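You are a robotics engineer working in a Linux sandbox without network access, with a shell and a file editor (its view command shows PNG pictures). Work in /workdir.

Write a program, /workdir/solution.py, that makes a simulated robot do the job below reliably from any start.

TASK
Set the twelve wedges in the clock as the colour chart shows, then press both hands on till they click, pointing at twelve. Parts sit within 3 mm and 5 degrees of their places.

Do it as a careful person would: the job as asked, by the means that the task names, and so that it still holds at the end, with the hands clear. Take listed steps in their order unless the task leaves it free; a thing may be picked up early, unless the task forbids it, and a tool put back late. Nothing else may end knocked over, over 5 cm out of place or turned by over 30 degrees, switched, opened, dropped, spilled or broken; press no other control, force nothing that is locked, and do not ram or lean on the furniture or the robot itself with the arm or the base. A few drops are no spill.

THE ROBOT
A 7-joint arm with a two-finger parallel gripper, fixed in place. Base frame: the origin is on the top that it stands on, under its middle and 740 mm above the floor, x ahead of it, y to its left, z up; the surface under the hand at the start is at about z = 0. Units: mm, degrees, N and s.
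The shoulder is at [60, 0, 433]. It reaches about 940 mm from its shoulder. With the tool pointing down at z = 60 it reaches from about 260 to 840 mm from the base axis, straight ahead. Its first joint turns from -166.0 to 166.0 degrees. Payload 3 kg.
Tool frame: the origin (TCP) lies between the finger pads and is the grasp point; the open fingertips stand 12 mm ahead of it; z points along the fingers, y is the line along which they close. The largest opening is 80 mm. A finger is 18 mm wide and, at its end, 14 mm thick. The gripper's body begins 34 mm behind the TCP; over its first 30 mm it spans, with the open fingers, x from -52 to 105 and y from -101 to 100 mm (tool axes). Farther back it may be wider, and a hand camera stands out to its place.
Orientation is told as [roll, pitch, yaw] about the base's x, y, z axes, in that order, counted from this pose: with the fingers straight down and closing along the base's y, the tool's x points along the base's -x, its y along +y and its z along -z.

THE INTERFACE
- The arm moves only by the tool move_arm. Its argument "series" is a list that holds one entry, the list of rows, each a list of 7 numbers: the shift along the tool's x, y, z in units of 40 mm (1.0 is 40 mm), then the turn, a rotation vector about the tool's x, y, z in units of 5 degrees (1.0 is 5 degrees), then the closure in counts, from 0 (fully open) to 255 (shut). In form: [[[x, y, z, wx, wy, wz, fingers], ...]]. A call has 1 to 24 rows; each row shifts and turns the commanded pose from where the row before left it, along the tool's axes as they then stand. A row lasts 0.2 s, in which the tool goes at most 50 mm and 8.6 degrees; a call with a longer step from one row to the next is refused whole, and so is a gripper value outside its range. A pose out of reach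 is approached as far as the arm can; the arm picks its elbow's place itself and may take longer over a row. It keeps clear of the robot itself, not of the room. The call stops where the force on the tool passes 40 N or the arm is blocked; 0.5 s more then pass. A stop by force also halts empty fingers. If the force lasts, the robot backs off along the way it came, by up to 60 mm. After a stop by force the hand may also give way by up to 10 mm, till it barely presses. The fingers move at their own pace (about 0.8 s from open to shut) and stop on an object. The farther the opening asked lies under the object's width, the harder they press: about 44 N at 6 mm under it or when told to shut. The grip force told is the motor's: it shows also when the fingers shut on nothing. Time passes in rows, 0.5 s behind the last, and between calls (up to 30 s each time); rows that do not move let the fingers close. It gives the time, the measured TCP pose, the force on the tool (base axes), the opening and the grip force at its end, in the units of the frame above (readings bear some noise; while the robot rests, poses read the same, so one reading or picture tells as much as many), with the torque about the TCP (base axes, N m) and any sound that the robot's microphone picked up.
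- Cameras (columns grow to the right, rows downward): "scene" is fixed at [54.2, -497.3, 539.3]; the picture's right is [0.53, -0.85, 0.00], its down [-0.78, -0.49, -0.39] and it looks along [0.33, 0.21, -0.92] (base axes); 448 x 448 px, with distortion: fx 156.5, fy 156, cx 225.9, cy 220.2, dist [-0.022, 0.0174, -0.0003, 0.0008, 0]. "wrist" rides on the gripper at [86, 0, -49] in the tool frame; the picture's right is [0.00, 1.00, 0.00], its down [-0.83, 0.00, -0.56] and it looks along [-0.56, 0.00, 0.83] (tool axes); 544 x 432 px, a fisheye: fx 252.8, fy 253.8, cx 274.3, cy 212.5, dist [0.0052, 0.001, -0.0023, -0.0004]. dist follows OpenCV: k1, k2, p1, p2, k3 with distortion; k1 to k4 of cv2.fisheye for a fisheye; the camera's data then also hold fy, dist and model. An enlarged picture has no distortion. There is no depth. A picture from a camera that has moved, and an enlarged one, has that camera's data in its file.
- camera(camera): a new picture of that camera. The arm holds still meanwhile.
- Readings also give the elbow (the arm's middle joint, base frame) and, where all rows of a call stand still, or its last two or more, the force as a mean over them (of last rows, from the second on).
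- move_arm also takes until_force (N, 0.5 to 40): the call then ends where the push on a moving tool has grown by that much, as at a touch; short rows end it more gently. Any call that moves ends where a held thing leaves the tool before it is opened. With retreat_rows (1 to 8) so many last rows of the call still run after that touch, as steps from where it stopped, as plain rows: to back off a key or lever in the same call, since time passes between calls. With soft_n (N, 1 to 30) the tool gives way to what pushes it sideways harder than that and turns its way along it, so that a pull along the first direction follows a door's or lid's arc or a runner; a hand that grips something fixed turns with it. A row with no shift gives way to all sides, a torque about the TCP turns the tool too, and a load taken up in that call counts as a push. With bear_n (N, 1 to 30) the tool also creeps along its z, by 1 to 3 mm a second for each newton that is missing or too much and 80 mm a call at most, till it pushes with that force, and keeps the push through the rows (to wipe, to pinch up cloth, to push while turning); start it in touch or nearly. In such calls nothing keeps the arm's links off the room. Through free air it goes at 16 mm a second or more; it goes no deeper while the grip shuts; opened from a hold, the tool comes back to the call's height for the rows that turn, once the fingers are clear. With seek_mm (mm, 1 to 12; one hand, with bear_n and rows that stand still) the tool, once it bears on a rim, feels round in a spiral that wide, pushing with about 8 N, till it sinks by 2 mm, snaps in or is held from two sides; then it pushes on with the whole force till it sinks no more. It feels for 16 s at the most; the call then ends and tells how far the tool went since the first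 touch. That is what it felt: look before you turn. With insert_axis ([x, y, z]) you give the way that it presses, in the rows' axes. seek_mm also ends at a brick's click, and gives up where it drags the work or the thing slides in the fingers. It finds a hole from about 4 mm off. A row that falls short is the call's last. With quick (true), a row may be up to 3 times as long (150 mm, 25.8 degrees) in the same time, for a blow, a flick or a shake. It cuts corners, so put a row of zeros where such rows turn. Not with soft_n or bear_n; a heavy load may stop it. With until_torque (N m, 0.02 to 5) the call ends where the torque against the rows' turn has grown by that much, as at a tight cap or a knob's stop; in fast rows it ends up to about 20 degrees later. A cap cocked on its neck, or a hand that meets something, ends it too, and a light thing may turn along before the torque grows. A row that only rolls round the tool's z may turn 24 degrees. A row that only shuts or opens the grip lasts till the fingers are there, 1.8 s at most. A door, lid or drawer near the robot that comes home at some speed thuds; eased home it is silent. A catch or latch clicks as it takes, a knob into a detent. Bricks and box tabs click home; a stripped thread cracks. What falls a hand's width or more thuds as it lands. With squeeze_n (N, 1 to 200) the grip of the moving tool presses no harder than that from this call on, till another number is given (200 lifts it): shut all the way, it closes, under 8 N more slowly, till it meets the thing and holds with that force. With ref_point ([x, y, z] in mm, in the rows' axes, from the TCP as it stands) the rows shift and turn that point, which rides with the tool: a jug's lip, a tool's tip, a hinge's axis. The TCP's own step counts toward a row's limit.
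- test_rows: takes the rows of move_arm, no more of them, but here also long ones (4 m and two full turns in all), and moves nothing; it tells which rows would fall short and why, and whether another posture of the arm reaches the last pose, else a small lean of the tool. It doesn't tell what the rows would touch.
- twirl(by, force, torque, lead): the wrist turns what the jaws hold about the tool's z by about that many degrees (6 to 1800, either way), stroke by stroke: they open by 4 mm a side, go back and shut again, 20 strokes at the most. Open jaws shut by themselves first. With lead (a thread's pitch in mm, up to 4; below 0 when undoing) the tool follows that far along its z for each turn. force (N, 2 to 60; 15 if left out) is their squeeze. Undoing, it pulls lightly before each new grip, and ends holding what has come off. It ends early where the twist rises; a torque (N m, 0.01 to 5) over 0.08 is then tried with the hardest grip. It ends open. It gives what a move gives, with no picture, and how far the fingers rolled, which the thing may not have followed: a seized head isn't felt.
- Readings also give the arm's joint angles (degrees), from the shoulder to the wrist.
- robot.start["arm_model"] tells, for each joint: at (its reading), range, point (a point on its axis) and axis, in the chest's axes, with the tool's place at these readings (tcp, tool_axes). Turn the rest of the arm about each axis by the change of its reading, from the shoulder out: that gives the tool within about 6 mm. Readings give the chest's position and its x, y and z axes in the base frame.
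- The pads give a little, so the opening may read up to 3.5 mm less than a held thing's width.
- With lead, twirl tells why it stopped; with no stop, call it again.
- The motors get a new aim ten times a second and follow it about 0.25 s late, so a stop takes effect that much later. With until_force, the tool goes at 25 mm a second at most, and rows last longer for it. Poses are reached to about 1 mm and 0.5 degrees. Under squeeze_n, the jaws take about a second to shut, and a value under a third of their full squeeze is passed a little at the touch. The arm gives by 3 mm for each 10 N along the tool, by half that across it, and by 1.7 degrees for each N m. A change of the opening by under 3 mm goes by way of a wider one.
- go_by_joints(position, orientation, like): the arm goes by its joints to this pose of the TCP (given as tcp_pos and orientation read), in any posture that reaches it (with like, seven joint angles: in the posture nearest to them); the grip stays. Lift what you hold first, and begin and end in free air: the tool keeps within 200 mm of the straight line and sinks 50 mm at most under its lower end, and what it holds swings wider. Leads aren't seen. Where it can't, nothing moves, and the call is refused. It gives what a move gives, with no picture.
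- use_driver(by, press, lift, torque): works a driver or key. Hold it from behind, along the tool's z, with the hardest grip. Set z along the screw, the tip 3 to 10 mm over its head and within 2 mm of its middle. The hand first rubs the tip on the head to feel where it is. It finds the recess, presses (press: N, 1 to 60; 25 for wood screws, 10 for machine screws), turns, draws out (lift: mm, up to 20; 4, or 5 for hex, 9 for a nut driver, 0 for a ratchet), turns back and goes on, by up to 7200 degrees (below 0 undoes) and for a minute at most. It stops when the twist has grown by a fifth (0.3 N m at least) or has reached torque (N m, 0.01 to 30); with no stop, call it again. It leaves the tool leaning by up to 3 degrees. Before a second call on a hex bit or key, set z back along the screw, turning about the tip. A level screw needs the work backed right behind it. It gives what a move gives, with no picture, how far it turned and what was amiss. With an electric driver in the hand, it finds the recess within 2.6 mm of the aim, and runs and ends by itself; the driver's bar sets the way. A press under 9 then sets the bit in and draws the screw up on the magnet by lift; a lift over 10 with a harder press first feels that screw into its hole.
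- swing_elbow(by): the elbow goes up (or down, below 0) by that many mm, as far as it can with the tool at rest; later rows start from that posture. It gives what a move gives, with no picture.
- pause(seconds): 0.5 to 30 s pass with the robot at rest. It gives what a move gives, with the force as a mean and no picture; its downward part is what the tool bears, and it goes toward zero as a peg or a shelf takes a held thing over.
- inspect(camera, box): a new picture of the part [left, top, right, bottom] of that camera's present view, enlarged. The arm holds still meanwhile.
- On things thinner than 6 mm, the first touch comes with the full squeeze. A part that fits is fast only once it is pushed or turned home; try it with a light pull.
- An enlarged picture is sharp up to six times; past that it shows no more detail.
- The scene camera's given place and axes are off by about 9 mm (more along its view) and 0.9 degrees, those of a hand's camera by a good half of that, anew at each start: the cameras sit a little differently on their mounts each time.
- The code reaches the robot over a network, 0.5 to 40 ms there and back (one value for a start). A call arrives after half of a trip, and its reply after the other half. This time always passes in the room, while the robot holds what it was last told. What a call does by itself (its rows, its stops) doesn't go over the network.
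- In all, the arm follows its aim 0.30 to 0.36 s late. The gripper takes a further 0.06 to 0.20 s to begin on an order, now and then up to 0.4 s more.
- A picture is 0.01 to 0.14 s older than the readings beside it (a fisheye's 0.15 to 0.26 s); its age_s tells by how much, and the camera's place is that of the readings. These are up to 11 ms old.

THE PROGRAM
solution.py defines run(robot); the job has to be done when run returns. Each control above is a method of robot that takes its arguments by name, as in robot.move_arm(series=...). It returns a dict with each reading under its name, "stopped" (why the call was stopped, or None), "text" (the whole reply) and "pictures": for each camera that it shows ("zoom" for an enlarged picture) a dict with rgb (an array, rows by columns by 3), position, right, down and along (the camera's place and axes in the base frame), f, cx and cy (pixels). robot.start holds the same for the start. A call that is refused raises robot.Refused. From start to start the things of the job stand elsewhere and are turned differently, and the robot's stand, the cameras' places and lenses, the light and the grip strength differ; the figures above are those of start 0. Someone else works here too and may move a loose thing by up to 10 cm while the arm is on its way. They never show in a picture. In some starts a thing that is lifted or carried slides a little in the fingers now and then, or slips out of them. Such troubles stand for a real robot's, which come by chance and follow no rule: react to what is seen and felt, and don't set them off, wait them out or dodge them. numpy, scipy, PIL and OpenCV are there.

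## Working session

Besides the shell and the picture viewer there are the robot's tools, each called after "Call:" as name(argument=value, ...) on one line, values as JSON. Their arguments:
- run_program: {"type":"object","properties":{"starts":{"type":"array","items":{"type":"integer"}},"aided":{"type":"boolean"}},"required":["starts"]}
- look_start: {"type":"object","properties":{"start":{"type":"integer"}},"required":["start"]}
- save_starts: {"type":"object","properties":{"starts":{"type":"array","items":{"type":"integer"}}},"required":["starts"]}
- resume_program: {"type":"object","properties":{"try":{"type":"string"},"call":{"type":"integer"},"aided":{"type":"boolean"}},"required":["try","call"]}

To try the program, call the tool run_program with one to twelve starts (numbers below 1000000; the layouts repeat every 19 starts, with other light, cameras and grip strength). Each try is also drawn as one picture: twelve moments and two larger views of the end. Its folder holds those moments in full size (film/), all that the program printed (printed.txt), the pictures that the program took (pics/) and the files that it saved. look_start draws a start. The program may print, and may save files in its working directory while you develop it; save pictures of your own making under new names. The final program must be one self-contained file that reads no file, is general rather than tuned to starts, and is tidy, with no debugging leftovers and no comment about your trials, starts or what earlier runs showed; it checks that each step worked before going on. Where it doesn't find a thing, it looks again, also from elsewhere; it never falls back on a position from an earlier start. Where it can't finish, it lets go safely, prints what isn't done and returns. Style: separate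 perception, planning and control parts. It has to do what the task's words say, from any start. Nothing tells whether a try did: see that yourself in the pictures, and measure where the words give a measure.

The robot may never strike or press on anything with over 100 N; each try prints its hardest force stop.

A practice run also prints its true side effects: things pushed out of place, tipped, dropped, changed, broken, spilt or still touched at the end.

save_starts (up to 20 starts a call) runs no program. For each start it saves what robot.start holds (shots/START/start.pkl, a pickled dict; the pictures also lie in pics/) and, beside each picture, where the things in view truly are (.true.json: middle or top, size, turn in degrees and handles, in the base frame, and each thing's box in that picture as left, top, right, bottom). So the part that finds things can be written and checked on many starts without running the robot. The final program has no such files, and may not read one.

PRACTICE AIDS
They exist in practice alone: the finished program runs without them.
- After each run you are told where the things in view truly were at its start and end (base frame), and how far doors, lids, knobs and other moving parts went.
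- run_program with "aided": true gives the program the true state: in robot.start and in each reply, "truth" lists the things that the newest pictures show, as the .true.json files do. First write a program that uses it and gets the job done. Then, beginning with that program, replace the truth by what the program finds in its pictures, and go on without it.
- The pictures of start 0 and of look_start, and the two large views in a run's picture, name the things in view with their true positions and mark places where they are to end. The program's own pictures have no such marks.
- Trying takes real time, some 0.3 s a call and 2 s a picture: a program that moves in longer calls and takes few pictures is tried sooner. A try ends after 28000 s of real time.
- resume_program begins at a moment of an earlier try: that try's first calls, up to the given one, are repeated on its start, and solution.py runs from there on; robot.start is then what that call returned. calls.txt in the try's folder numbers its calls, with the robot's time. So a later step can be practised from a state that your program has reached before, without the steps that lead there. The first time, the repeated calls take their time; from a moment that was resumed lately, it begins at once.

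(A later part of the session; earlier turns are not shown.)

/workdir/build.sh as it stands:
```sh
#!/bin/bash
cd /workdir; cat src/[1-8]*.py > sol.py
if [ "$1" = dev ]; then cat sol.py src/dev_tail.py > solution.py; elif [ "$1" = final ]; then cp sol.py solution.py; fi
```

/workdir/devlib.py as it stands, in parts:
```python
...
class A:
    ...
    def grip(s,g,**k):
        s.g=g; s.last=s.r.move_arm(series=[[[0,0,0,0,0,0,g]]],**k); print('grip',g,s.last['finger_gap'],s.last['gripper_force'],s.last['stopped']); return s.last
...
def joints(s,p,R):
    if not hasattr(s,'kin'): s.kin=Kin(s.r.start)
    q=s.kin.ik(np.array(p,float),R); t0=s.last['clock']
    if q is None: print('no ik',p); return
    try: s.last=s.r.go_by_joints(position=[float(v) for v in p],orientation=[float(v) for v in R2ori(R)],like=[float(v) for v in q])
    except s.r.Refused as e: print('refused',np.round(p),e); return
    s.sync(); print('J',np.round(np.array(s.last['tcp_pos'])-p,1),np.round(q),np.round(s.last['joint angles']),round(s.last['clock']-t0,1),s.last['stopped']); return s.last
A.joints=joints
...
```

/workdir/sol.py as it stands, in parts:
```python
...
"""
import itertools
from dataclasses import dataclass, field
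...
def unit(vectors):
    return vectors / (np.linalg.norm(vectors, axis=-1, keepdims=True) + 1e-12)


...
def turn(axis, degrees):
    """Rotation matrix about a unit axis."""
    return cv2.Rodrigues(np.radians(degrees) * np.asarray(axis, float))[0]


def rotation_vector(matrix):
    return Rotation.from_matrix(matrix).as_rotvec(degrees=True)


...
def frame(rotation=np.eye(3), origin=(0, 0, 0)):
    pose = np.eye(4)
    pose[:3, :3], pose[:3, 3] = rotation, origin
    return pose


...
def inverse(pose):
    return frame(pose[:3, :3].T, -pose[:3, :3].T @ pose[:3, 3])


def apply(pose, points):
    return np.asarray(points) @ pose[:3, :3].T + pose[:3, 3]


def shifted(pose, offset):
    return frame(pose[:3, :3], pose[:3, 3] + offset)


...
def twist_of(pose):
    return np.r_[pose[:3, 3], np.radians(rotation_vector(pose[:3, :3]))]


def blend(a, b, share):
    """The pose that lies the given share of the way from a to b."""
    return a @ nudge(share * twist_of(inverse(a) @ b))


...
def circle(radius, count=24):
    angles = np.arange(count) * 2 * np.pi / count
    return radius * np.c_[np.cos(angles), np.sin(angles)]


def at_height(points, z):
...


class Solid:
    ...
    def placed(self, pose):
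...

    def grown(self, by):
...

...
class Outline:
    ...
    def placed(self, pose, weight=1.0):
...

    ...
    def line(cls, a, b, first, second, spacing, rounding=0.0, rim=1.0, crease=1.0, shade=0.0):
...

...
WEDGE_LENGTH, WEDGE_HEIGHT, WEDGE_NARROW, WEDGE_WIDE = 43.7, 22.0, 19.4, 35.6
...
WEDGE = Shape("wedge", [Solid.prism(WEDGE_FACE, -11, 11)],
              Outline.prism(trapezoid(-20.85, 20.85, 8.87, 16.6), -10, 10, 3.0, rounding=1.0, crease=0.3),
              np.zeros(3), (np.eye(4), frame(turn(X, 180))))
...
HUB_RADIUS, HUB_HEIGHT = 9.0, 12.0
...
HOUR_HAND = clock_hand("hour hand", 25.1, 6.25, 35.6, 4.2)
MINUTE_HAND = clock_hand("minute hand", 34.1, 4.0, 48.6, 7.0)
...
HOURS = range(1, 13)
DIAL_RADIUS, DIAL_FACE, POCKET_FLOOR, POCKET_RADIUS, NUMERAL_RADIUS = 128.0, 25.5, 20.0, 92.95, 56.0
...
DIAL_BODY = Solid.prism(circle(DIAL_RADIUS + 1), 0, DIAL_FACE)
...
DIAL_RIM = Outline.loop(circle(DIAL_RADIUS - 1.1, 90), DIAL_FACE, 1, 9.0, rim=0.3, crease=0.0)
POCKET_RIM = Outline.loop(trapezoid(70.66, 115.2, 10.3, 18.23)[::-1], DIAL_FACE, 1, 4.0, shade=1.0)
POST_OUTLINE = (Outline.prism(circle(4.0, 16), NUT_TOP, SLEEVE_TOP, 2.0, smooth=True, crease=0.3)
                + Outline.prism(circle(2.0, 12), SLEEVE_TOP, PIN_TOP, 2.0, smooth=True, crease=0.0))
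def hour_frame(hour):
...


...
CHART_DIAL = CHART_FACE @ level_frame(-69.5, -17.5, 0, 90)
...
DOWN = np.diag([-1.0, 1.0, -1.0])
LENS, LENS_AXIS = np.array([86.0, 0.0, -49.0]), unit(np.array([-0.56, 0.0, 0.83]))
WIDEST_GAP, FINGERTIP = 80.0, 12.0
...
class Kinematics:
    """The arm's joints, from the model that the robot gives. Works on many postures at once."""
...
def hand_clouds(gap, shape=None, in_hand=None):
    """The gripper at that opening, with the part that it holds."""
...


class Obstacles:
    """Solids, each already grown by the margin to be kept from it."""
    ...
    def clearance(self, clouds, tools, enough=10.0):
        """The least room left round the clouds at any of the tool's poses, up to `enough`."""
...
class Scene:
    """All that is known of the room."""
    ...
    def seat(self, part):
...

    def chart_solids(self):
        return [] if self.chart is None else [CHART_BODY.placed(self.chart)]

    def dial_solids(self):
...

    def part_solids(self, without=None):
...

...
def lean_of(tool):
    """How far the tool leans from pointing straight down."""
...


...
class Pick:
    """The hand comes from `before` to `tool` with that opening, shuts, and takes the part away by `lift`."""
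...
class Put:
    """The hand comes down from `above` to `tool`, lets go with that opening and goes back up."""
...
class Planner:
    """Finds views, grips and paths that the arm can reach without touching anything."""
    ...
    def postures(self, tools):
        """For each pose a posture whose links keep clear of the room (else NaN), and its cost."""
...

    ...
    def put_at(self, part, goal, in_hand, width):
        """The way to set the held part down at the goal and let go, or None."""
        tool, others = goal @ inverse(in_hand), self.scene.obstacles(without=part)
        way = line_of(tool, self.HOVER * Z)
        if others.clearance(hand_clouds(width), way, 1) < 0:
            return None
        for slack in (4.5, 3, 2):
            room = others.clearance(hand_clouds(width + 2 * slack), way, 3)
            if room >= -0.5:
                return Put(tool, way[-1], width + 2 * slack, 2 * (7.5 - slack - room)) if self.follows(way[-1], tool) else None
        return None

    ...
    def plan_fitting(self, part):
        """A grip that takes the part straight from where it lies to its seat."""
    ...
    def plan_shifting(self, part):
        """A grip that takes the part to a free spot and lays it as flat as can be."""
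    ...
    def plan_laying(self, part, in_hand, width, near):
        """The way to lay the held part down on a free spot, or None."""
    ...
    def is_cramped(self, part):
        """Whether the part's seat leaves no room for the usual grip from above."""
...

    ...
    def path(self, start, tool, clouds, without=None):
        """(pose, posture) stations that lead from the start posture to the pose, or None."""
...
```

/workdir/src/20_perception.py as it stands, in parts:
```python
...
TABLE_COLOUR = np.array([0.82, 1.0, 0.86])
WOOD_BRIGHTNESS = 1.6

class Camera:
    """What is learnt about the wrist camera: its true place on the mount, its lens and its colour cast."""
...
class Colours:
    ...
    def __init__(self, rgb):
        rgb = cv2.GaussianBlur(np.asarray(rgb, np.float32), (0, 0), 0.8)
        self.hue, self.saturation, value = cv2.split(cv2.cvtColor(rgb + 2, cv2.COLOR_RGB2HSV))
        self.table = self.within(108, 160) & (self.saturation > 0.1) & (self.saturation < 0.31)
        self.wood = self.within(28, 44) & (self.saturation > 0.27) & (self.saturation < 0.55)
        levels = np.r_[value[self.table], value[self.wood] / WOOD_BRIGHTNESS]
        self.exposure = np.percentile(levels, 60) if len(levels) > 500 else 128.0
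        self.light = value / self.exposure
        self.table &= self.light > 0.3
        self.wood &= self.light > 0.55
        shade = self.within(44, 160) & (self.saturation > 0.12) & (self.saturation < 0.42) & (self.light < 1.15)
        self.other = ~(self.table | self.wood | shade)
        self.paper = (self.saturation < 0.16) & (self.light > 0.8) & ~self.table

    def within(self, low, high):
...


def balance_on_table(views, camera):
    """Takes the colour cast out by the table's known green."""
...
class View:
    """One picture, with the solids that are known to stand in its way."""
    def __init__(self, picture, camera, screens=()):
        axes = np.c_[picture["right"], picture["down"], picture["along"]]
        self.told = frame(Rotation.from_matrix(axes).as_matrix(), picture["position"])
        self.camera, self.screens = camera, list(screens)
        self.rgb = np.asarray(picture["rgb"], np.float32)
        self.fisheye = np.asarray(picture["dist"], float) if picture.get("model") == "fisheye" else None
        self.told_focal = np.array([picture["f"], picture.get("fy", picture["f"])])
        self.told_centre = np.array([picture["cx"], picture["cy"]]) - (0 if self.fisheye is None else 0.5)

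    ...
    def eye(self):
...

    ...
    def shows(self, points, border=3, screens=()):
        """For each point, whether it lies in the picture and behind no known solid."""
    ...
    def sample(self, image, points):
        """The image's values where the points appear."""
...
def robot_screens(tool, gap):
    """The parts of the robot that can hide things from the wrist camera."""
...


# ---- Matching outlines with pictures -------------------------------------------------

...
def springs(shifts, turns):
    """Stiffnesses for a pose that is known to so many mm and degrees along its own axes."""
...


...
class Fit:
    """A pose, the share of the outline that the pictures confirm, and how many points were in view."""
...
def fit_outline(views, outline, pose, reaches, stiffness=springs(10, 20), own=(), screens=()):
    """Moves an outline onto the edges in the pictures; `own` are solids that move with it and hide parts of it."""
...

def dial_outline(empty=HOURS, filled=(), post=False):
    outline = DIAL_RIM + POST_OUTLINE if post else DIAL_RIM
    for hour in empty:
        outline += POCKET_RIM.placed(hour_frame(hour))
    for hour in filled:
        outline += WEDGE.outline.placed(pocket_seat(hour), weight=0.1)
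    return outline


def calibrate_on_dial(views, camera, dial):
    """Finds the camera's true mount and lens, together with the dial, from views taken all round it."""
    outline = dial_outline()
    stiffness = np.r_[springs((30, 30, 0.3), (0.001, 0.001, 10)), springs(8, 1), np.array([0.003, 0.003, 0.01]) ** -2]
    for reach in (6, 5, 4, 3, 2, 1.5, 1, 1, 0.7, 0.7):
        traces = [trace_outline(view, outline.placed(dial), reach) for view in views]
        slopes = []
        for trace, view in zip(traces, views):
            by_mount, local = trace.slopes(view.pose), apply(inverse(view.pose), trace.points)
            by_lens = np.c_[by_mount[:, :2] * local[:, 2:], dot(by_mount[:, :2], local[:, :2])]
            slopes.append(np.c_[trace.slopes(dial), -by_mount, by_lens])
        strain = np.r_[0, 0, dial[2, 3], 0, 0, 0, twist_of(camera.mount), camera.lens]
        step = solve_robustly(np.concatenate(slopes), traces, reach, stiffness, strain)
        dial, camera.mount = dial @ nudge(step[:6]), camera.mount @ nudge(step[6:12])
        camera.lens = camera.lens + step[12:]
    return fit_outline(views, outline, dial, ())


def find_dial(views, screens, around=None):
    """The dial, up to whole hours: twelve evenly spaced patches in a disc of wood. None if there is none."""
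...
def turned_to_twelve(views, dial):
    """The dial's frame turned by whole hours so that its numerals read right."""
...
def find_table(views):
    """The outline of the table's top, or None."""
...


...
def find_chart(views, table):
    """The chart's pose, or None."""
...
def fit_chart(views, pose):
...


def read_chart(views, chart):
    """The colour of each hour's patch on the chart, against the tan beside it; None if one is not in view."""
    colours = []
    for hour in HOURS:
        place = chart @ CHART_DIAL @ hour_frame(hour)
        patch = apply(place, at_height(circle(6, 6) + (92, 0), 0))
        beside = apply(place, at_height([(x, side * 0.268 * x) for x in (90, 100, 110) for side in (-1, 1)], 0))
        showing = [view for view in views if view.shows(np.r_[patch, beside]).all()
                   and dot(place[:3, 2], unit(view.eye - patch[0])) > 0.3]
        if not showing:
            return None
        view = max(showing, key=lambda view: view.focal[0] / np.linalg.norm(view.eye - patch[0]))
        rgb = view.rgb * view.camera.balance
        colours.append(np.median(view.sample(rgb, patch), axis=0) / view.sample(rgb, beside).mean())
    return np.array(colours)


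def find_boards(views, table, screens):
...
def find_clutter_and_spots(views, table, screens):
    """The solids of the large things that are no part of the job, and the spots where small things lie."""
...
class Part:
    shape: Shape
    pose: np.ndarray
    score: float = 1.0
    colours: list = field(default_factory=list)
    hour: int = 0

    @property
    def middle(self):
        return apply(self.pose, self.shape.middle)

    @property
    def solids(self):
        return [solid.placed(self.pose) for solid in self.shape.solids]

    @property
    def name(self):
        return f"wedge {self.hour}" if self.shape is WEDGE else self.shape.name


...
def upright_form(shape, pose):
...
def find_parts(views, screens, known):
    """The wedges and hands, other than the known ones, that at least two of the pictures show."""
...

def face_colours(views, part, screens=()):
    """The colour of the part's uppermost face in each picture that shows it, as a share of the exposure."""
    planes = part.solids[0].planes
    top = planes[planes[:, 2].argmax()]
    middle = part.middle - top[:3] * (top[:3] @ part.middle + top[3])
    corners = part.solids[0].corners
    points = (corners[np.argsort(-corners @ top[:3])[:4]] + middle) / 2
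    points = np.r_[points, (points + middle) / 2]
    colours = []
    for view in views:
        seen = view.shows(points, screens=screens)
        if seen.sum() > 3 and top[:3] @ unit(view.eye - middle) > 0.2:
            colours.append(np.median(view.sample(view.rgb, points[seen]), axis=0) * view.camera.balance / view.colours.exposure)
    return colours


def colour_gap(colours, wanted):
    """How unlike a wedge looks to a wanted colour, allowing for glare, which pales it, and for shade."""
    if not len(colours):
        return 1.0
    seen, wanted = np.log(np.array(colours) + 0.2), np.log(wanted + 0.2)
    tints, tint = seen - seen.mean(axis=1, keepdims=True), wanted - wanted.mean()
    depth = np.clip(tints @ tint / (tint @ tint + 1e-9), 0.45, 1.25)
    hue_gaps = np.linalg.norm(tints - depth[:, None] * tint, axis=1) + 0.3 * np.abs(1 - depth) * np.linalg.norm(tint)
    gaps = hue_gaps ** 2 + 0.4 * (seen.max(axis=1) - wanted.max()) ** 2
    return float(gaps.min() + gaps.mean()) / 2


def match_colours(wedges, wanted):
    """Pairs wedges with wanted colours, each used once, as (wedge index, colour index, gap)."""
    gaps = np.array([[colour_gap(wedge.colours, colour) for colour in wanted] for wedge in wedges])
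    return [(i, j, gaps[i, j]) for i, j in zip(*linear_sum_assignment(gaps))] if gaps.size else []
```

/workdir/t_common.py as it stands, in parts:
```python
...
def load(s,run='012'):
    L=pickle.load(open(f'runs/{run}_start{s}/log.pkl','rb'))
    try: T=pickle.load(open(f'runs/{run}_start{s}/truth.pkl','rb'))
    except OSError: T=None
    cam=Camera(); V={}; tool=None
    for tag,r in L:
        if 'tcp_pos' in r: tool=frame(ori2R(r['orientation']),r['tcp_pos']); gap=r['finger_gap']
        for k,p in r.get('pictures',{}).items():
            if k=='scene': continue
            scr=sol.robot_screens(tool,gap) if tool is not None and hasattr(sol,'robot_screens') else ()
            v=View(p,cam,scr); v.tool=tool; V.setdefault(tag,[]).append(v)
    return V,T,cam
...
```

```bash
cd /workdir; grep -a -i "snap" runs/008_start0/printed.txt | cut -c1-420; python3 - <<'E'
s=open('/workdir/src/20_perception.py').read()
a=s.index('def face_colours'); s=s[:a]+'''def face_colours(views, part, screens=()):
    """The colour of the part's uppermost face in each picture that shows it, against the light round about."""
    body = part.solids[0]
    top = body.planes[body.planes[:, 2].argmax()]
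    middle = part.middle - top[:3] * (top[:3] @ part.middle + top[3])
    points = (body.corners[np.argsort(-body.corners @ top[:3])[:4]] + middle) / 2
    points = np.r_[points, (points + middle) / 2]
    around = part.middle + at_height(np.r_[circle(38), circle(50)], -WEDGE_HEIGHT / 2)
    colours = []
    for view in views:
        seen = view.shows(points, screens=screens)
        if seen.sum() > 3 and top[:3] @ unit(view.eye - middle) > 0.2:
            levels = view.sample(view.colours.ground_light, around)
            level = np.percentile(levels[levels > 0.3], 70) if (levels > 0.3).sum() > 8 else 1.0
            rgb = np.median(view.sample(view.rgb, points[seen]), axis=0)
            colours.append(rgb * view.camera.balance / (view.colours.exposure * level))
    return colours


def colour_gap(colours, wanted):
    """How unlike a wedge looks to a wanted colour. Glare pales a face, so its deepest tint counts."""
    if not len(colours):
        return 1.0
    seen, wanted = np.log(np.array(colours) + 0.2), np.log(wanted + 0.2)
    tints, wanted_tint = seen - seen.mean(axis=1, keepdims=True), wanted - wanted.mean()
    tint = tints[np.linalg.norm(tints, axis=1).argmax()]
    depth = np.clip(tint @ wanted_tint / (wanted_tint @ wanted_tint + 1e-9), 0.45, 1.25)
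    tint_gap = np.linalg.norm(tint - depth * wanted_tint) + 0.3 * abs(1 - depth) * np.linalg.norm(wanted_tint)
    return float(tint_gap ** 2 + 0.4 * (np.median(seen.max(axis=1)) - wanted.max()) ** 2)


def match_colours(wedges, wanted):
    """Pairs wedges with wanted colours, each used once, as (wedge index, colour index, gap)."""
    gaps = np.array([[colour_gap(wedge.colours, colour) for colour in wanted] for wedge in wedges])
    return [(i, j, gaps[i, j]) for i, j in zip(*linear_sum_assignment(gaps))] if gaps.size else []


def fit_held(view, shape, tool, in_hand, screens):
    """Where a part sits in the fingers. They fix it along their closing line; it may have slid across that."""
    outline, own = shape.outline.placed(in_hand), [solid.placed(in_hand) for solid in shape.solids]
    stiffness = springs((5, 0.3, 5), (1.5, 10, 3))

    def fit_from(x, z, tilt):
        start = tool @ frame(turn(Y, tilt), (x, 0, z))
        return fit_outline([view], outline, start, (3, 2, 1.2, 0.8, 0.5), stiffness, own if len(own) > 1 else (), screens)

    best = fit_from(0, 0, 0)
    for starts in (itertools.product((-4, 0, 4), (-3, 0, 4), (0,)), itertools.product((-7, 0, 7), (0, 6), (-25, -12, 12, 25))):
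        if best.score < 0.85:
            best = max([best, *(fit_from(*start) for start in starts)], key=lambda fit: fit.score)
    return Fit(inverse(tool) @ best.pose @ in_hand, best.score, best.count)

'''
s=s.replace('''        shade = self.within(44, 160)''','''        self.ground_light = (self.light * (self.table + self.wood / WOOD_BRIGHTNESS)).astype(np.float32)
        shade = self.within(44, 160)''')
s=s.replace("/ view.sample(rgb, beside).mean())","* CHART_TAN / view.sample(rgb, beside).mean())")
s=s.replace("WOOD_BRIGHTNESS = 1.6","WOOD_BRIGHTNESS, CHART_TAN = 1.6, 1.4  # against the table's green in the same light")
a=s.index('def dial_outline'); b=s.index('def calibrate_on_dial')
s=s[:a]+'''def dial_outline(fitted=()):
    """The dial's edges, with those of the parts that are fitted to it."""
    outline = DIAL_RIM if any(part.shape is not WEDGE for part in fitted) else DIAL_RIM + POST_OUTLINE
    for hour in set(HOURS) - {part.hour for part in fitted}:
        outline += POCKET_RIM.placed(hour_frame(hour))
    for part in fitted:
        outline += part.shape.outline.placed(part.on_dial, weight=0.15)
    return outline


def fit_dial(views, dial, fitted, screens, reaches=(2.5, 1.5, 1, 0.6)):
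    own = [solid.placed(part.on_dial) for part in fitted for solid in part.shape.solids] + [DIAL_BODY.grown(-1.5)]
    return fit_outline(views, dial_outline(fitted), dial, reaches, springs((5, 5, 0.05), (0.001, 0.001, 3)), own, screens)


'''+s[b:]
s=s.replace("    hour: int = 0\n","    hour: int = 0\n    on_dial: np.ndarray = None\n")
open('/workdir/src/20_perception.py','w').write(s)

s=open('/workdir/src/30_planning.py').read()
s=s.replace('''    def chart_solids(self):''','''    def move_dial(self, dial):
        self.dial = dial
        for part in self.fitted:
            part.pose = dial @ part.on_dial

    def misfit(self, part):
        """How far (mm) and by how many degrees the part is from its seat."""
        error = inverse(self.seat(part)) @ upright_form(part.shape, part.pose)
        return np.linalg.norm(error[:3, 3]), np.linalg.norm(rotation_vector(error[:3, :3]))

    def forget(self, part):
        self.loose = [other for other in self.loose if other is not part]
        self.fitted = [other for other in self.fitted if other is not part]

    def enter(self, part):
        """Files a part whose pose has just been measured as fitted or as loose."""
        self.forget(part)
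        distance, degrees = self.misfit(part)
        if (part.hour or part.shape is not WEDGE) and distance < 2.5 and degrees < 6:
            part.on_dial = inverse(self.dial) @ part.pose
            self.fitted.append(part)
        else:
            self.loose.append(part)

    def large_solids(self):
        return self.chart_solids() + self.clutter

    def chart_solids(self):''')
s=s.replace('''        if others.clearance(hand_clouds(width), way, 1) < 0:
            return None
''','''        lying = [solid for other in self.scene.loose if other is not part for solid in other.solids]
        if (others.clearance(hand_clouds(width), way, 1) < 0
                or lying and Obstacles(lying).clearance(hand_clouds(width, part.shape, in_hand)[2:], way, 1) < 0.5):
            return None
''')
open('/workdir/src/30_planning.py','w').write(s)
E
cat > src/40_control.py <<'E'

# ======================================================================================
# Control
# ======================================================================================

class Stuck(Exception):
    """A step could not be carried out."""


class Slipped(Exception):
    """The held part has left the fingers."""


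class Arm:
    """Moves the arm and the fingers, takes pictures, and keeps the latest readings."""

    def __init__(self, robot, camera):
        self.robot, self.camera = robot, camera
        self.lens = robot.start["pictures"]["wrist"]
        self.held_gap = None
        self.note(robot.start)
        self.aim, self.closure = self.tool, self.closure_for(self.gap)

    def note(self, reply):
        axes = Rotation.from_euler("xyz", reply["orientation"], degrees=True).as_matrix() @ DOWN
        self.tool, self.gap = frame(axes, reply["tcp_pos"]), reply["finger_gap"]
        self.posture, self.text = np.array(reply["joint angles"]), reply["text"]
        if self.held_gap is not None and self.gap < self.held_gap / 2:
            self.held_gap, self.aim = None, self.tool
            raise Slipped()

    @staticmethod
    def closure_for(gap):
        return int(np.clip(round(255 * (1 - gap / WIDEST_GAP)), 0, 255))

    def rows_through(self, poses, stride):
        rows, last = [], self.aim
        for pose in poses:
            twist = twist_of(inverse(last) @ pose)
            count = int(max(np.linalg.norm(twist[:3]) / stride, np.degrees(np.linalg.norm(twist[3:])) / min(stride, 6))) + 1
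            steps = [blend(last, pose, (i + 1) / count) for i in range(count)]
            for step in steps:
                twist, last = twist_of(inverse(last) @ step), step
                rows.append([*(twist[:3] / 40).tolist(), *(np.degrees(twist[3:]) / 5).tolist(), self.closure])
        return rows

    def glide(self, *poses, stride=25.0, touch=None):
        """Moves in straight lines through the poses. Returns whether it got there without being stopped."""
        rows, options = self.rows_through(poses, stride), {} if touch is None else {"until_force": touch}
        for first in range(0, len(rows), 24):
            reply = self.robot.move_arm(series=[rows[first:first + 24]], **options)
            self.note(reply)
            if reply["stopped"] or "out of reach" in reply["text"]:
                self.aim = self.tool
                return False
        self.aim = poses[-1]
        return True

    def steer(self, *poses, **options):
        """Like glide, but makes up for the offset that is now read between the tool and its aim."""
        offset = inverse(self.tool) @ self.aim
        return self.glide(*(pose @ offset for pose in poses), **options)

    def can_glide(self, *poses):
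        return "fall short" not in self.robot.test_rows(series=[self.rows_through(poses, 25.0)[:24]])["text"]

    def swing(self, tool, posture):
        """Goes to the pose by the joints. Returns whether it got there."""
        orientation = Rotation.from_matrix(tool[:3, :3] @ DOWN).as_euler("xyz", degrees=True)
        try:
            reply = self.robot.go_by_joints(position=tool[:3, 3].tolist(), orientation=orientation.tolist(), like=posture.tolist())
        except self.robot.Refused:
            return False
        self.note(reply)
        arrived = not reply["stopped"] and np.linalg.norm(self.tool[:3, 3] - tool[:3, 3]) < 8
        self.aim = tool if arrived else self.tool
        return arrived

    def open(self, gap=WIDEST_GAP):
        self.held_gap = None
        if self.closure != self.closure_for(gap):
            self.closure = self.closure_for(gap)
            self.glide(self.aim)

    def shut(self, width):
        """Shuts the fingers. Returns whether they hold something of about that width."""
        self.closure = 255
        self.glide(self.aim)
        self.held_gap = self.gap if -5.5 < self.gap - width < 3.5 else None
        return self.held_gap is not None

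    def look(self, half=None, lower=0):
        """A wrist picture from rest: the whole view, or so many pixels round a point below its middle, enlarged."""
        self.note(self.robot.pause(seconds=0.8))
        if half is None:
            picture = self.robot.camera(camera="wrist")["pictures"]["wrist"]
        else:
            x, y, half = int(self.lens["cx"]), int(self.lens["cy"]) + lower, int(half)
            picture = self.robot.inspect(camera="wrist", box=[x - half, y - half, x + half, y + half])["pictures"]["zoom"]
        return View(picture, self.camera, robot_screens(self.tool, self.gap))

    def look_at(self, target, radius):
        distance = np.linalg.norm(apply(self.tool, LENS) - target)
        return self.look(half=min(self.lens["f"] * np.arctan(radius / distance), 150))

    def look_at_fingers(self):
        return self.look(half=125, lower=45)


class Job:
    """The job's steps: map the table, find the parts, fit them one by one, and check the result."""
    ROUNDS_PER_PART = 8

    def __init__(self, robot):
        self.camera = Camera()
        self.arm = Arm(robot, self.camera)
        self.scene = Scene(np.array(robot.start["pictures"]["scene"]["position"]))
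        self.planner = Planner(Kinematics(robot.start), self.scene)
        self.parts, self.chart_colours = [], None
        self.held, self.in_hand = None, None
        self.clicked, self.rounds = set(), {}

    # ---- Getting about

    def clouds(self):
        return hand_clouds(self.arm.gap, self.held and self.held.shape, self.in_hand)

    def travel(self, tool):
        """Goes to the pose by a clear path. Returns whether it got there."""
        for _ in range(3):
            stations = self.planner.path(self.arm.posture, tool, self.clouds())
            if stations and all(self.arm.swing(*station) for station in stations):
                return True
            if not self.back_off():
                break
        return False

    def back_off(self):
        """Draws the hand up and back into freer air. Returns whether it moved."""
        tool, obstacles = self.arm.tool, self.scene.obstacles()
        inward = unit((self.planner.kinematics.shoulder - tool[:3, 3]) * [1, 1, 0])
        ways = [70 * unit(way) for way in (Z, -tool[:3, 2], Z + inward, Z - inward) if tool[2, 3] < 400] + [70 * inward]
        ways.sort(key=lambda way: -round(obstacles.clearance(self.clouds(), [shifted(tool, way)], 30) / 10))
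        return any(self.arm.can_glide(shifted(tool, way)) and self.arm.glide(shifted(tool, way), touch=8) for way in ways)

    # ---- Looking

    def views_of(self, target, radius, distance, wishes):
        tools = self.planner.views_of(target, distance, wishes, self.clouds())
        tools.sort(key=lambda tool: self.planner.postures([tool])[0][0, 6])
        if tools and self.arm.posture[6] > self.planner.postures(tools)[0][:, 6].mean():
            tools.reverse()
        return [self.arm.look_at(target, radius) for tool in tools if self.travel(tool)]

    def overview(self, bearings, lean=8):
        """Whole pictures from high above the table, at these bearings round the robot."""
        views = []
        for bearing in sorted(bearings, reverse=bool(self.arm.posture[0] > np.mean(bearings))):
            above = turn(Z, bearing) @ (350 * X) + self.planner.kinematics.shoulder * [1, 1, 0] + 480 * Z
            if self.travel(frame(turn(Z, bearing) @ turn(Y, lean) @ DOWN, above)):
                views.append(self.arm.look())
        return views

    def map_table(self):
        """Finds the table, the chart and the dial, tunes the camera on the dial and reads the chart."""
        scene, views = self.scene, []
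        x, y, z = self.arm.tool[:3, 3]
        inward = min(1, 390 / np.hypot(x, y))
        self.arm.glide(shifted(self.arm.tool, 25 * Z), frame(self.arm.tool[:3, :3], (x * inward, y * inward, max(z + 25, 340))))
        for bearings in ((-90, -45, 0, 45, 90), (-112, -68, -22, 22, 68, 112)):
            views += self.overview(bearings)
            balance_on_table(views, self.camera)
            scene.table = find_table(views)
            scene.chart = None if scene.table is None else find_chart(views, scene.table)
            scene.dial = None if scene.chart is None else find_dial(views, scene.chart_solids())
            if scene.dial is not None:
                break
        else:
            raise Stuck("the chart and the dial were not both found")
        self.tune_camera()
        scene.table, scene.chart = find_table(views), fit_chart(views, scene.chart).pose
        self.chart_colours = read_chart(views, scene.chart)
        for wishes in ([(0, 34)], [(-40, 34), (40, 34)]):
            if self.chart_colours is None:
                views += self.views_of(apply(scene.chart, CHART_DIAL[:3, 3]), 160, 400, wishes)
                self.chart_colours = read_chart(views, scene.chart)
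        if self.chart_colours is None:
            raise Stuck("the chart could not be read")
        return self.map_things(views)

    def tune_camera(self):
        scene, views = self.scene, []
        middle = apply(scene.dial, DIAL_FACE * Z)
        for turned in (0, 30):
            views += self.views_of(middle, 160, 400, [(turned, 0)])
            views += self.views_of(middle, 150, 240, [(turned - 80, 34), (turned, 34), (turned + 80, 34)])
            rough = find_dial(views, scene.chart_solids(), around=middle)
            fit = calibrate_on_dial(views, self.camera, scene.dial if rough is None else rough)
            if fit.score > 0.75 and len(views) > 2:
                scene.dial = turned_to_twelve(views, fit.pose)
                return
            self.camera.mount, self.camera.lens = np.eye(4), np.zeros(3)
        raise Stuck("the dial could not be measured")

    def map_things(self, views):
        """Maps the boards and the clutter, and returns the spots where parts may lie."""
        scene = self.scene
        screens = scene.chart_solids() + scene.dial_solids()
        scene.boards = find_boards(views, scene.table, screens)
        scene.clutter, spots = find_clutter_and_spots(views, scene.table, screens)
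        return spots

    def examine(self, target, radius=160, turned=0):
        """Looks at a place from three sides, and brings all that is known about it up to date."""
        scene = self.scene
        views = self.views_of(np.r_[target[:2], 20], radius, 300, [(turned - 70, 32), (turned + 70, 32), (turned, 0)])
        if len(views) < 2:
            return
        self.follow_dial(views)
        large = scene.large_solids()
        for part in scene.loose + scene.fitted:
            screens = large + scene.part_solids(without=part) + [DIAL_BODY.placed(scene.dial).grown(-0.8)]
            if sum(view.shows(apply(part.pose, part.shape.corners), screens=large).all() for view in views) >= 2:
                fit = fit_part(views, part.shape, part.pose, (2, 1.2, 0.7), screens=screens)
                if fit.score > 0.6:
                    part.pose = fit.pose
                    scene.enter(part)
                elif fit.count > 25:
                    scene.forget(part)
        self.adopt(find_parts(views, large, scene.loose + scene.fitted))

    def follow_dial(self, views):
        """Measures the dial anew if the pictures show it. Returns False if it is not where it was."""
        scene = self.scene
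        screens = scene.large_solids() + [solid for part in scene.loose for solid in part.solids]
        if self.held:
            screens += [solid.placed(self.arm.tool @ self.in_hand).grown(1) for solid in self.held.shape.solids]
        fit = fit_dial(views, scene.dial, scene.fitted, screens)
        if fit.score < 0.7 and fit.count > 20:
            fit = max(fit, fit_dial(views, scene.dial, scene.fitted, screens, (8, 6, 4, 2.5, 1.5, 1, 0.6)), key=lambda f: f.score)
        if fit.score > 0.6 and fit.count > 20:
            scene.move_dial(frame(fit.pose[:3, :3], (*fit.pose[:2, 3], scene.dial[2, 3])))
        return fit.score > 0.6 or fit.count <= 20

    def find_dial_again(self):
        scene = self.scene
        for turned in (0, 40):
            middle = apply(scene.dial, DIAL_FACE * Z)
            views = self.views_of(middle, 260, 400, [(turned, 0), (turned + 90, 12)])
            rough = find_dial(views, scene.chart_solids(), around=middle) if views else None
            if rough is not None:
                fit = fit_dial(views, turned_to_twelve(views, rough), scene.fitted, (), (6, 4, 2.5, 1.5, 1, 0.6))
                if fit.score > 0.6:
                    return scene.move_dial(frame(fit.pose[:3, :3], (*fit.pose[:2, 3], scene.dial[2, 3])))
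        raise Stuck("the dial was not found again")

    def missing(self):
        return [part for part in self.parts if part not in self.scene.loose + self.scene.fitted and part is not self.held]

    def adopt(self, found):
        """Takes newly seen parts as the ones that were lost, by shape and colour, or else as new ones."""
        found = sorted(found, key=lambda part: -part.score)
        for shape, count in ((WEDGE, 12), (HOUR_HAND, 1), (MINUTE_HAND, 1)):
            seen, lost = ([part for part in parts if part.shape is shape] for parts in (found, self.missing()))
            pairs = [(i, j, 0.0) for i, j in zip(range(len(seen)), range(len(lost)))]
            if shape is WEDGE:
                pairs = match_colours(seen, [np.median(part.colours, axis=0) for part in lost])
            taken = {i: lost[j] for i, j, gap in pairs if gap < 0.12}
            for i, part in enumerate(seen):
                if i in taken:
                    taken[i].pose = part.pose
                    self.scene.enter(taken[i])
                elif part.colours and sum(other.shape is shape for other in self.parts) < count:
                    self.parts.append(part)
                    self.scene.enter(part)
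        wedges = [part for part in self.parts if part.shape is WEDGE]
        if not any(part.on_dial is not None for part in wedges):
            for i, j, _ in match_colours(wedges, self.chart_colours):
                wedges[i].hour = HOURS[j]

    def all_found(self):
        return len(self.parts) == 14 and not self.missing()

    def visit(self, spots, turned=0):
        """Examines the spots that no known part accounts for, a group at a time, until all parts are found."""
        while not self.all_found():
            known = [part.middle[:2] for part in self.scene.loose + self.scene.fitted]
            spots = [spot for spot in spots if all(np.linalg.norm(spot[:2] - other) > 32 for other in known)]
            if not spots:
                return
            group = [spots[0]]
            for spot in sorted(spots[1:], key=lambda spot: np.linalg.norm(spot - spots[0])):
                if cv2.minEnclosingCircle(np.float32(group + [spot])[:, :2].copy())[1] < 100:
                    group.append(spot)
            middle, radius = cv2.minEnclosingCircle(np.float32(group)[:, :2].copy())
            self.examine(np.array(middle), max(radius + 60, 110), turned)
            spots = [spot for spot in spots if not any(spot is member for member in group)]

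    def search(self, spots=()):
        """Looks for the parts that are not known: at the spots given, then all over the table."""
        self.visit(list(spots))
        for turned, bearings in ((35, (-90, -45, 0, 45, 90)), (-35, (-112, -68, -22, 22, 68, 112))):
            if self.all_found():
                return
            views = self.overview(bearings, lean=12)
            chart = find_chart(views, self.scene.table)
            self.scene.chart = self.scene.chart if chart is None else chart
            if not self.follow_dial(views):
                self.find_dial_again()
            self.visit(self.map_things(views) + [apply(self.scene.dial, 14 * Z + offset) for offset in (60 * X, -60 * X)], turned)

    def look_for_lost(self, place):
        self.examine(place, 190)
        if self.missing():
            self.examine(place, 260, turned=35)
        self.search()

    # ---- Handling

    def still_there(self, part):
        """Checks from just above a part that it lies where it was seen, and sharpens its pose."""
        view, screens = self.arm.look_at_fingers(), self.scene.large_solids() + self.scene.part_solids(without=part)
        fit = fit_part([view], part.shape, part.pose, (2, 1.2, 0.7), springs(0.3, 0.7), screens)
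        if fit.count < 10:
            return True
        if fit.score > 0.55:
            part.pose = fit.pose
        return fit.score > 0.55

    def pick_up(self, part, pick):
        """Takes the part. Returns whether it is in the fingers; if not, its place has been looked at again."""
        arm = self.arm
        arm.open(max(pick.opening, arm.gap))
        if not self.travel(pick.before):
            return False
        if self.still_there(part):
            tool = part.pose @ pick.grip.tool
            arm.open(pick.opening)
            arm.glide(shifted(tool, pick.before[:3, 3] - pick.tool[:3, 3]), tool, stride=5, touch=5)
            if np.linalg.norm(arm.tool[:3, 3] - tool[:3, 3]) < 2.5 and arm.shut(pick.grip.width):
                self.held, self.in_hand = part, inverse(arm.tool) @ part.pose
                self.in_hand = blend(self.in_hand, inverse(pick.grip.tool), 0.5)
                self.scene.forget(part)
                arm.glide(shifted(arm.aim, 0.2 * pick.lift), shifted(arm.aim, pick.lift), stride=12)
                return True
            arm.open(pick.opening)
            arm.glide(pick.before, stride=12)
        arm.open()
        self.look_for_lost(part.middle)
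        return False

    def measure_held(self, view):
        fit = fit_held(view, self.held.shape, self.arm.tool, self.in_hand, ())
        if fit.score > 0.5:
            self.in_hand = fit.pose
        return fit.score > 0.5

    def let_go(self, put):
        """Opens the fingers and draws them straight up."""
        part, self.held = self.held, None
        part.pose = self.arm.tool @ self.in_hand
        self.arm.open(put.opening)
        self.arm.glide(shifted(self.arm.aim, 8 * Z), shifted(self.arm.aim, self.planner.HOVER * Z), stride=8)
        return part

    def lay_down(self):
        """Lays the held part on a free spot and looks how it has come to lie."""
        arm = self.arm
        self.measure_held(arm.look_at_fingers())
        put = self.planner.plan_laying(self.held, self.in_hand, arm.gap + 0.7, arm.tool[:3, 3])
        if put is None or not self.travel(put.above):
            raise Stuck(f"no place was found to lay the {self.held.name} down")
        arm.glide(shifted(put.tool, -4 * Z), stride=4, touch=3)
        part = self.let_go(put)
        self.look_for_lost(part.middle)

    def plan_seating(self):
        part = self.held
        goals = [self.scene.seat(part) @ symmetry for symmetry in part.shape.symmetries]
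        goal = min(goals, key=lambda goal: lean_of(goal @ inverse(self.in_hand)))
        return self.planner.put_at(part, goal, self.in_hand, self.arm.gap + 0.7)

    def height_over(self, put):
        return self.arm.tool[2, 3] - put.tool[2, 3]

    def lower_into(self, put, entry, aside):
        """Comes down in stages, each setting right what the readings show, until it touches."""
        arm, goal = self.arm, shifted(put.tool, aside)
        stops = [entry + 7, entry + 2] if self.height_over(put) > entry + 9 else [entry + 2]
        for height in stops:
            midway = (self.height_over(put) + height) / 2
            if not arm.steer(shifted(goal, midway * Z), shifted(goal, height * Z), stride=4, touch=4):
                return
        arm.steer(shifted(goal, (entry + 1.2) * Z), shifted(goal, -2 * Z), stride=1.5, touch=4)

    def press_home(self, put, force):
        """Pushes on straight down. Returns whether a click was heard."""
        self.arm.glide(shifted(self.arm.tool, -(self.height_over(put) + 3 + 0.3 * force) * Z), stride=1.0, touch=force)
        return heard_click(self.arm.text)

    def seat_held(self):
        """Fits the held part to the dial; where that fails, lays it down."""
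        arm, part = self.arm, self.held
        entry = DIAL_FACE - POCKET_FLOOR + 0.5 if part.shape is WEDGE else HUB_HEIGHT
        for aside in at_height([(0, 0), (0, 0), *circle(0.8, 4), *circle(1.4, 4)[::-1]], 0):
            put = self.plan_seating()
            if put is None or not (self.is_over(put) or self.travel(put.above)):
                break
            view = arm.look_at_fingers()
            if not self.measure_held(view):
                break
            if not self.follow_dial([view]):
                self.find_dial_again()
                continue
            put = self.plan_seating()
            if put is None:
                break
            if not self.is_over(put):
                continue
            self.lower_into(put, entry, aside)
            if self.settle(put):
                return self.check_seated(self.let_go(put))
            arm.glide(shifted(arm.tool, (self.planner.HOVER - self.height_over(put)) * Z), stride=10)
        self.lay_down()

    def is_over(self, put):
        error = twist_of(inverse(put.above) @ self.arm.tool)
        return np.linalg.norm(error[:3]) < 12 and np.degrees(np.linalg.norm(error[3:])) < 12

    def settle(self, put):
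        """After the first touch, pushes the held part the rest of the way. Returns whether it is home."""
        if self.held.shape is WEDGE:
            if 1.2 < self.height_over(put) < 4:
                self.press_home(put, 6)
            return self.height_over(put) < 2.5
        clicked = heard_click(self.arm.text)
        for force in (6, 10, 16, 24):
            if not clicked and self.height_over(put) < (9 if force < 12 else 5):
                clicked = self.press_home(put, force)
        if clicked:
            self.clicked.add(self.held)
        return clicked or self.height_over(put) < 1.2

    def check_seated(self, part):
        """Looks from above whether the part that was just let go sits in its place."""
        scene = self.scene
        scene.loose.append(part)
        view = self.arm.look_at_fingers()
        self.follow_dial([view])
        screens = scene.part_solids(without=part) + [DIAL_BODY.placed(scene.dial).grown(-0.8)]
        fit = fit_part([view], part.shape, scene.seat(part), (2, 1.2, 0.7), springs((1, 1, 0.3), (0.5, 0.5, 2)), screens)
        part.pose = fit.pose
        scene.enter(part)
        if fit.score < 0.6 or part not in scene.fitted:
            self.look_for_lost(part.middle)

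    # ---- The job

    def next_step(self, parts):
        """The part to handle next, its pick, and whether that leads straight to its seat."""
        planner = self.planner
        parts = sorted(parts, key=lambda part: (self.rounds.get(part, 0) // 2, not planner.is_cramped(part), part.hour))
        for part in parts:
            plan = planner.plan_fitting(part)
            if plan:
                return part, plan[0], True
            plan = planner.is_cramped(part) and planner.plan_shifting(part)
            if plan:
                return part, plan[0], False
        for part in parts:
            plan = planner.plan_shifting(part)
            if plan:
                return part, plan[0], False
        return None

    def fit_all(self, shape):
        """Fits the loose parts of one kind, as far as that can be done."""
        while True:
            parts = [part for part in self.scene.loose if part.shape is shape and self.rounds.get(part, 0) < self.ROUNDS_PER_PART]
            step = self.next_step(parts)
            if step is None:
                return
            part, pick, straight = step
            self.rounds[part] = self.rounds.get(part, 0) + 1
            try:
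                if self.pick_up(part, pick):
                    self.seat_held() if straight else self.lay_down()
            except Slipped:
                print(f"The {part.name} slipped out of the fingers.")
                self.held, place = None, self.arm.tool[:3, 3]
                self.back_off()
                self.arm.open()
                self.look_for_lost(place)

    def is_done(self, shape):
        return sum(part.shape is shape for part in self.scene.fitted) == (12 if shape is WEDGE else 1)

    def fit_and_check(self, *shapes):
        for _ in range(3):
            for shape in shapes:
                if shape is not MINUTE_HAND or self.is_done(HOUR_HAND):
                    self.fit_all(shape)
            self.arm.open()
            self.examine(self.scene.dial[:3, 3], 150)
            if all(map(self.is_done, shapes)):
                return
            self.search()

    def work(self):
        self.search(self.map_table())
        self.fit_and_check(WEDGE)
        self.fit_and_check(WEDGE, HOUR_HAND, MINUTE_HAND)

    def finish(self):
        """Lets go of anything still held where it cannot fall, and takes the hand clear."""
        arm = self.arm
        if arm.held_gap is not None:
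            arm.glide(shifted(arm.tool, -arm.tool[2, 3] * Z), stride=5, touch=3)
            self.held = None
            arm.open(arm.gap + 8)
        if arm.tool[2, 3] < 150:
            self.back_off()
        arm.open()

    def report(self):
        fitted = {part.name: self.scene.misfit(part) for part in self.scene.fitted}
        names = [f"wedge {hour}" for hour in HOURS] + [HOUR_HAND.name, MINUTE_HAND.name]
        undone = [f"{name} is not in its place" for name in names if name not in fitted]
        undone += [f"{part.name} was not heard to click" for part in self.scene.fitted
                   if part.shape is not WEDGE and part not in self.clicked]
        if undone:
            print("Not done: " + "; ".join(undone) + ".")
        else:
            distance, degrees = np.max(list(fitted.values()), axis=0)
            print(f"Done: all parts sit within {distance:.1f} mm and {degrees:.1f} degrees of their places; both hands clicked.")


def heard_click(text):
    return any(line.startswith("heard") and ("snap" in line or "click" in line) for line in text.splitlines())


def run(robot):
    job = Job(robot)
    try:
        job.work()
    except (Stuck, robot.Refused) as reason:
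        print(f"Stopped early: {reason}.")
    with contextlib.suppress(Slipped, robot.Refused):
        job.finish()
    job.report()
E
sed -i 's/^import itertools$/import contextlib\nimport itertools/' src/10_geometry.py
cat > src/dev_tail.py <<'E'


# ---------------- development harness ----------------
import sys; sys.path.insert(0, '/workdir')
import devtools
run = devtools.wrap(globals())
E
cat > devtools.py <<'E'
"""Dev only: records every call to rec.pkl and traces the Job's steps into trace.txt."""
import pickle,time,traceback,functools,os,json,numpy as np
class Halt(Exception): pass
class Rec:
    def __init__(s,robot,log):
        s._r=robot; s.Refused=robot.Refused; s.start=robot.start; s._f=open('rec.pkl','wb'); pickle.dump(('start',{},robot.start),s._f); s._log=log; s.n=0; s.clock=0
    def __getattr__(s,name):
        def call(**k):
            s.n+=1
            try: r=getattr(s._r,name)(**k)
            except s.Refused as e:
                pickle.dump((name,k,('refused',str(e))),s._f); s._log(f'!REFUSED {name} {e}'); raise
            pickle.dump((name,k,r),s._f); s._f.flush(); s.clock=r.get('clock',s.clock)
            h=[l for l in r['text'].split('\n') if l.startswith('heard') or 'out of reach' in l or 'fall short' in l]
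            if r.get('stopped') or h: s._log(f"  ~{name} {(r.get('stopped') or '')[:70]} {str(h)[:200] if h else ''} {r.get('tcp_pos')} F{r.get('contact_force')}")
            return r
        return call
def instrument(G,log):
    def f(v):
        if isinstance(v,G['Part']): return v.name
        if isinstance(v,G['Fit']): return f'Fit({v.score:.2f},{v.count:.0f})'
        if isinstance(v,G['Pick']): return f"Pick(w{v.grip.width:.0f} open{v.opening:.0f} lean{G['lean_of'](v.tool):.0f} at{v.tool[:3,3].round()})"
        if isinstance(v,G['Put']): return f"Put(lean{G['lean_of'](v.tool):.0f})"
        if isinstance(v,G['Shape']): return v.name
        if isinstance(v,np.ndarray): return str((v[:3,3] if v.shape==(4,4) else v).round(1))
        if isinstance(v,(tuple,list)): return '['+','.join(f(x) for x in v[:6])+']'
        if isinstance(v,G['View']): return 'V'
        return str(round(v,2) if isinstance(v,float) else v)[:30]
    def tr(owner,name,post=None,pre=True):
        fn=owner[name] if isinstance(owner,dict) else getattr(owner,name)
        @functools.wraps(fn)
        def w(*a,**k):
            args=' '.join(f(x) for x in (a if isinstance(owner,dict) else a[1:]))
            if pre: log(f'>{name} {args}')
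            r=fn(*a,**k); t=post(r,*a) if post else f(r)
            if t not in(None,'None'): log(f'  <{name} {t}')
            return r
        if isinstance(owner,dict): owner[name]=w
        else: setattr(owner,name,w)
    J=G['Job']; tw=lambda T:(lambda t:np.r_[t[:3],np.degrees(t[3:])].round(2))(G['twist_of'](T))
    for n in ('examine','look_for_lost','lay_down','find_dial_again','back_off','pick_up','search'): tr(J,n)
    tr(J,'travel',lambda r,*a:None if r else 'FAILED '+f(a[1]),False)
    tr(J,'next_step',None,False); tr(J,'still_there',lambda r,*a:None if r else 'NO',False)
    tr(J,'tune_camera',lambda r,j:f'{tw(j.camera.mount)} {(j.camera.lens*1000).round(1)} dial {f(j.scene.dial)} {G["yaw_of"](j.scene.dial):.1f}',False)
    tr(G,'fit_held',lambda r,v,s,t,ih,sc:f'{f(r)} d{tw(r.pose@G["inverse"](ih))}',False)
    tr(G,'fit_dial',lambda r,v,d,*a:f'{f(r)} d{tw(G["inverse"](d)@r.pose)[[0,1,2,5]]}',False)
    tr(G,'find_parts',lambda r,*a:' '.join(f'{p.shape.name[:3]}{p.middle.round()}t{G["angle_between"](p.pose[:3,2],G["Z"]):.0f}s{p.score:.2f}' for p in r),False)
    tr(J,'lower_into',lambda r,j,put,e,a:f'err{(j.arm.tool@j.in_hand-put.tool@j.in_hand)[:3,3].round(2)} rot{tw(G["inverse"](put.tool)@j.arm.tool)[3:]} lean{G["lean_of"](put.tool):.0f} aside{a[:2].round(1)}',False)
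    tr(J,'settle',lambda r,j,put:f'{r} h{j.height_over(put):.1f}',False)
    tr(J,'check_seated',lambda r,j,p:f'{p.name} fitted={p in j.scene.fitted} {tw(G["inverse"](j.scene.seat(p))@p.pose)}',False)
    fp=G['fit_part']
    def fit_part(views,shape,pose,*a,**k):
        r=fp(views,shape,pose,*a,**k)
        if len(views)==1: log(f'  <fit_part {f(r)} d{tw(G["inverse"](pose)@r.pose)}')
        return r
    G['fit_part']=fit_part
    tr(G['Arm'],'shut',lambda r,a,w:f'{r} gap {a.gap} for {w:.1f}',False)
def wrap(G):
    run=G['run']
    def dev_run(robot):
        t0=time.time(); out=open('trace.txt','w'); rec=None
        def log(s): out.write(f'{rec.n if rec else 0:4d} {rec.clock if rec else 0:5.0f} {time.time()-t0:5.0f} {s}\n'); out.flush()
        rec=Rec(robot,log); instrument(G,log)
        cfg=json.load(open('/workdir/dev.json')) if os.path.exists('/workdir/dev.json') else {}
        if cfg.get('survey_only'): G['Job'].fit_and_check=lambda *a:None
        if cfg.get('max_parts'):
            ns=G['Job'].next_step; cnt=[0]
            def next_step(j,p):
                cnt[0]+=1
                if cnt[0]>cfg['max_parts']: raise G['Stuck']('dev limit')
                return ns(j,p)
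            G['Job'].next_step=next_step
        try: run(rec)
        except Exception: log(traceback.format_exc()); print(traceback.format_exc()[-500:])
        log('end'); print(f'calls {rec.n} sim {rec.clock:.0f} real {time.time()-t0:.0f} cpu {time.process_time():.0f}')
    return dev_run
E
echo '{"max_parts":3}' > dev.json; ./build.sh dev; python3 -c "import solution"; wc -l sol.py
```

```text
  mv [299.3, -212.2, 42.6] [-0.1, -0.1, 173.5] F [-0.3, 0.3, 0.6] T [-0.11, -0.07, 0.01] gap 17.0 44.4 stopped in row 2: the force on the tool changed by as much as was asked; the commanded pose now lies on the row's line, as far along as the tool got 64.4 ['heard: snap', "stopped in row 2: the force on the tool changed by as much as was asked; the commanded pose now lies on the row's line, as far along as the tool g
2034 sol.py
```

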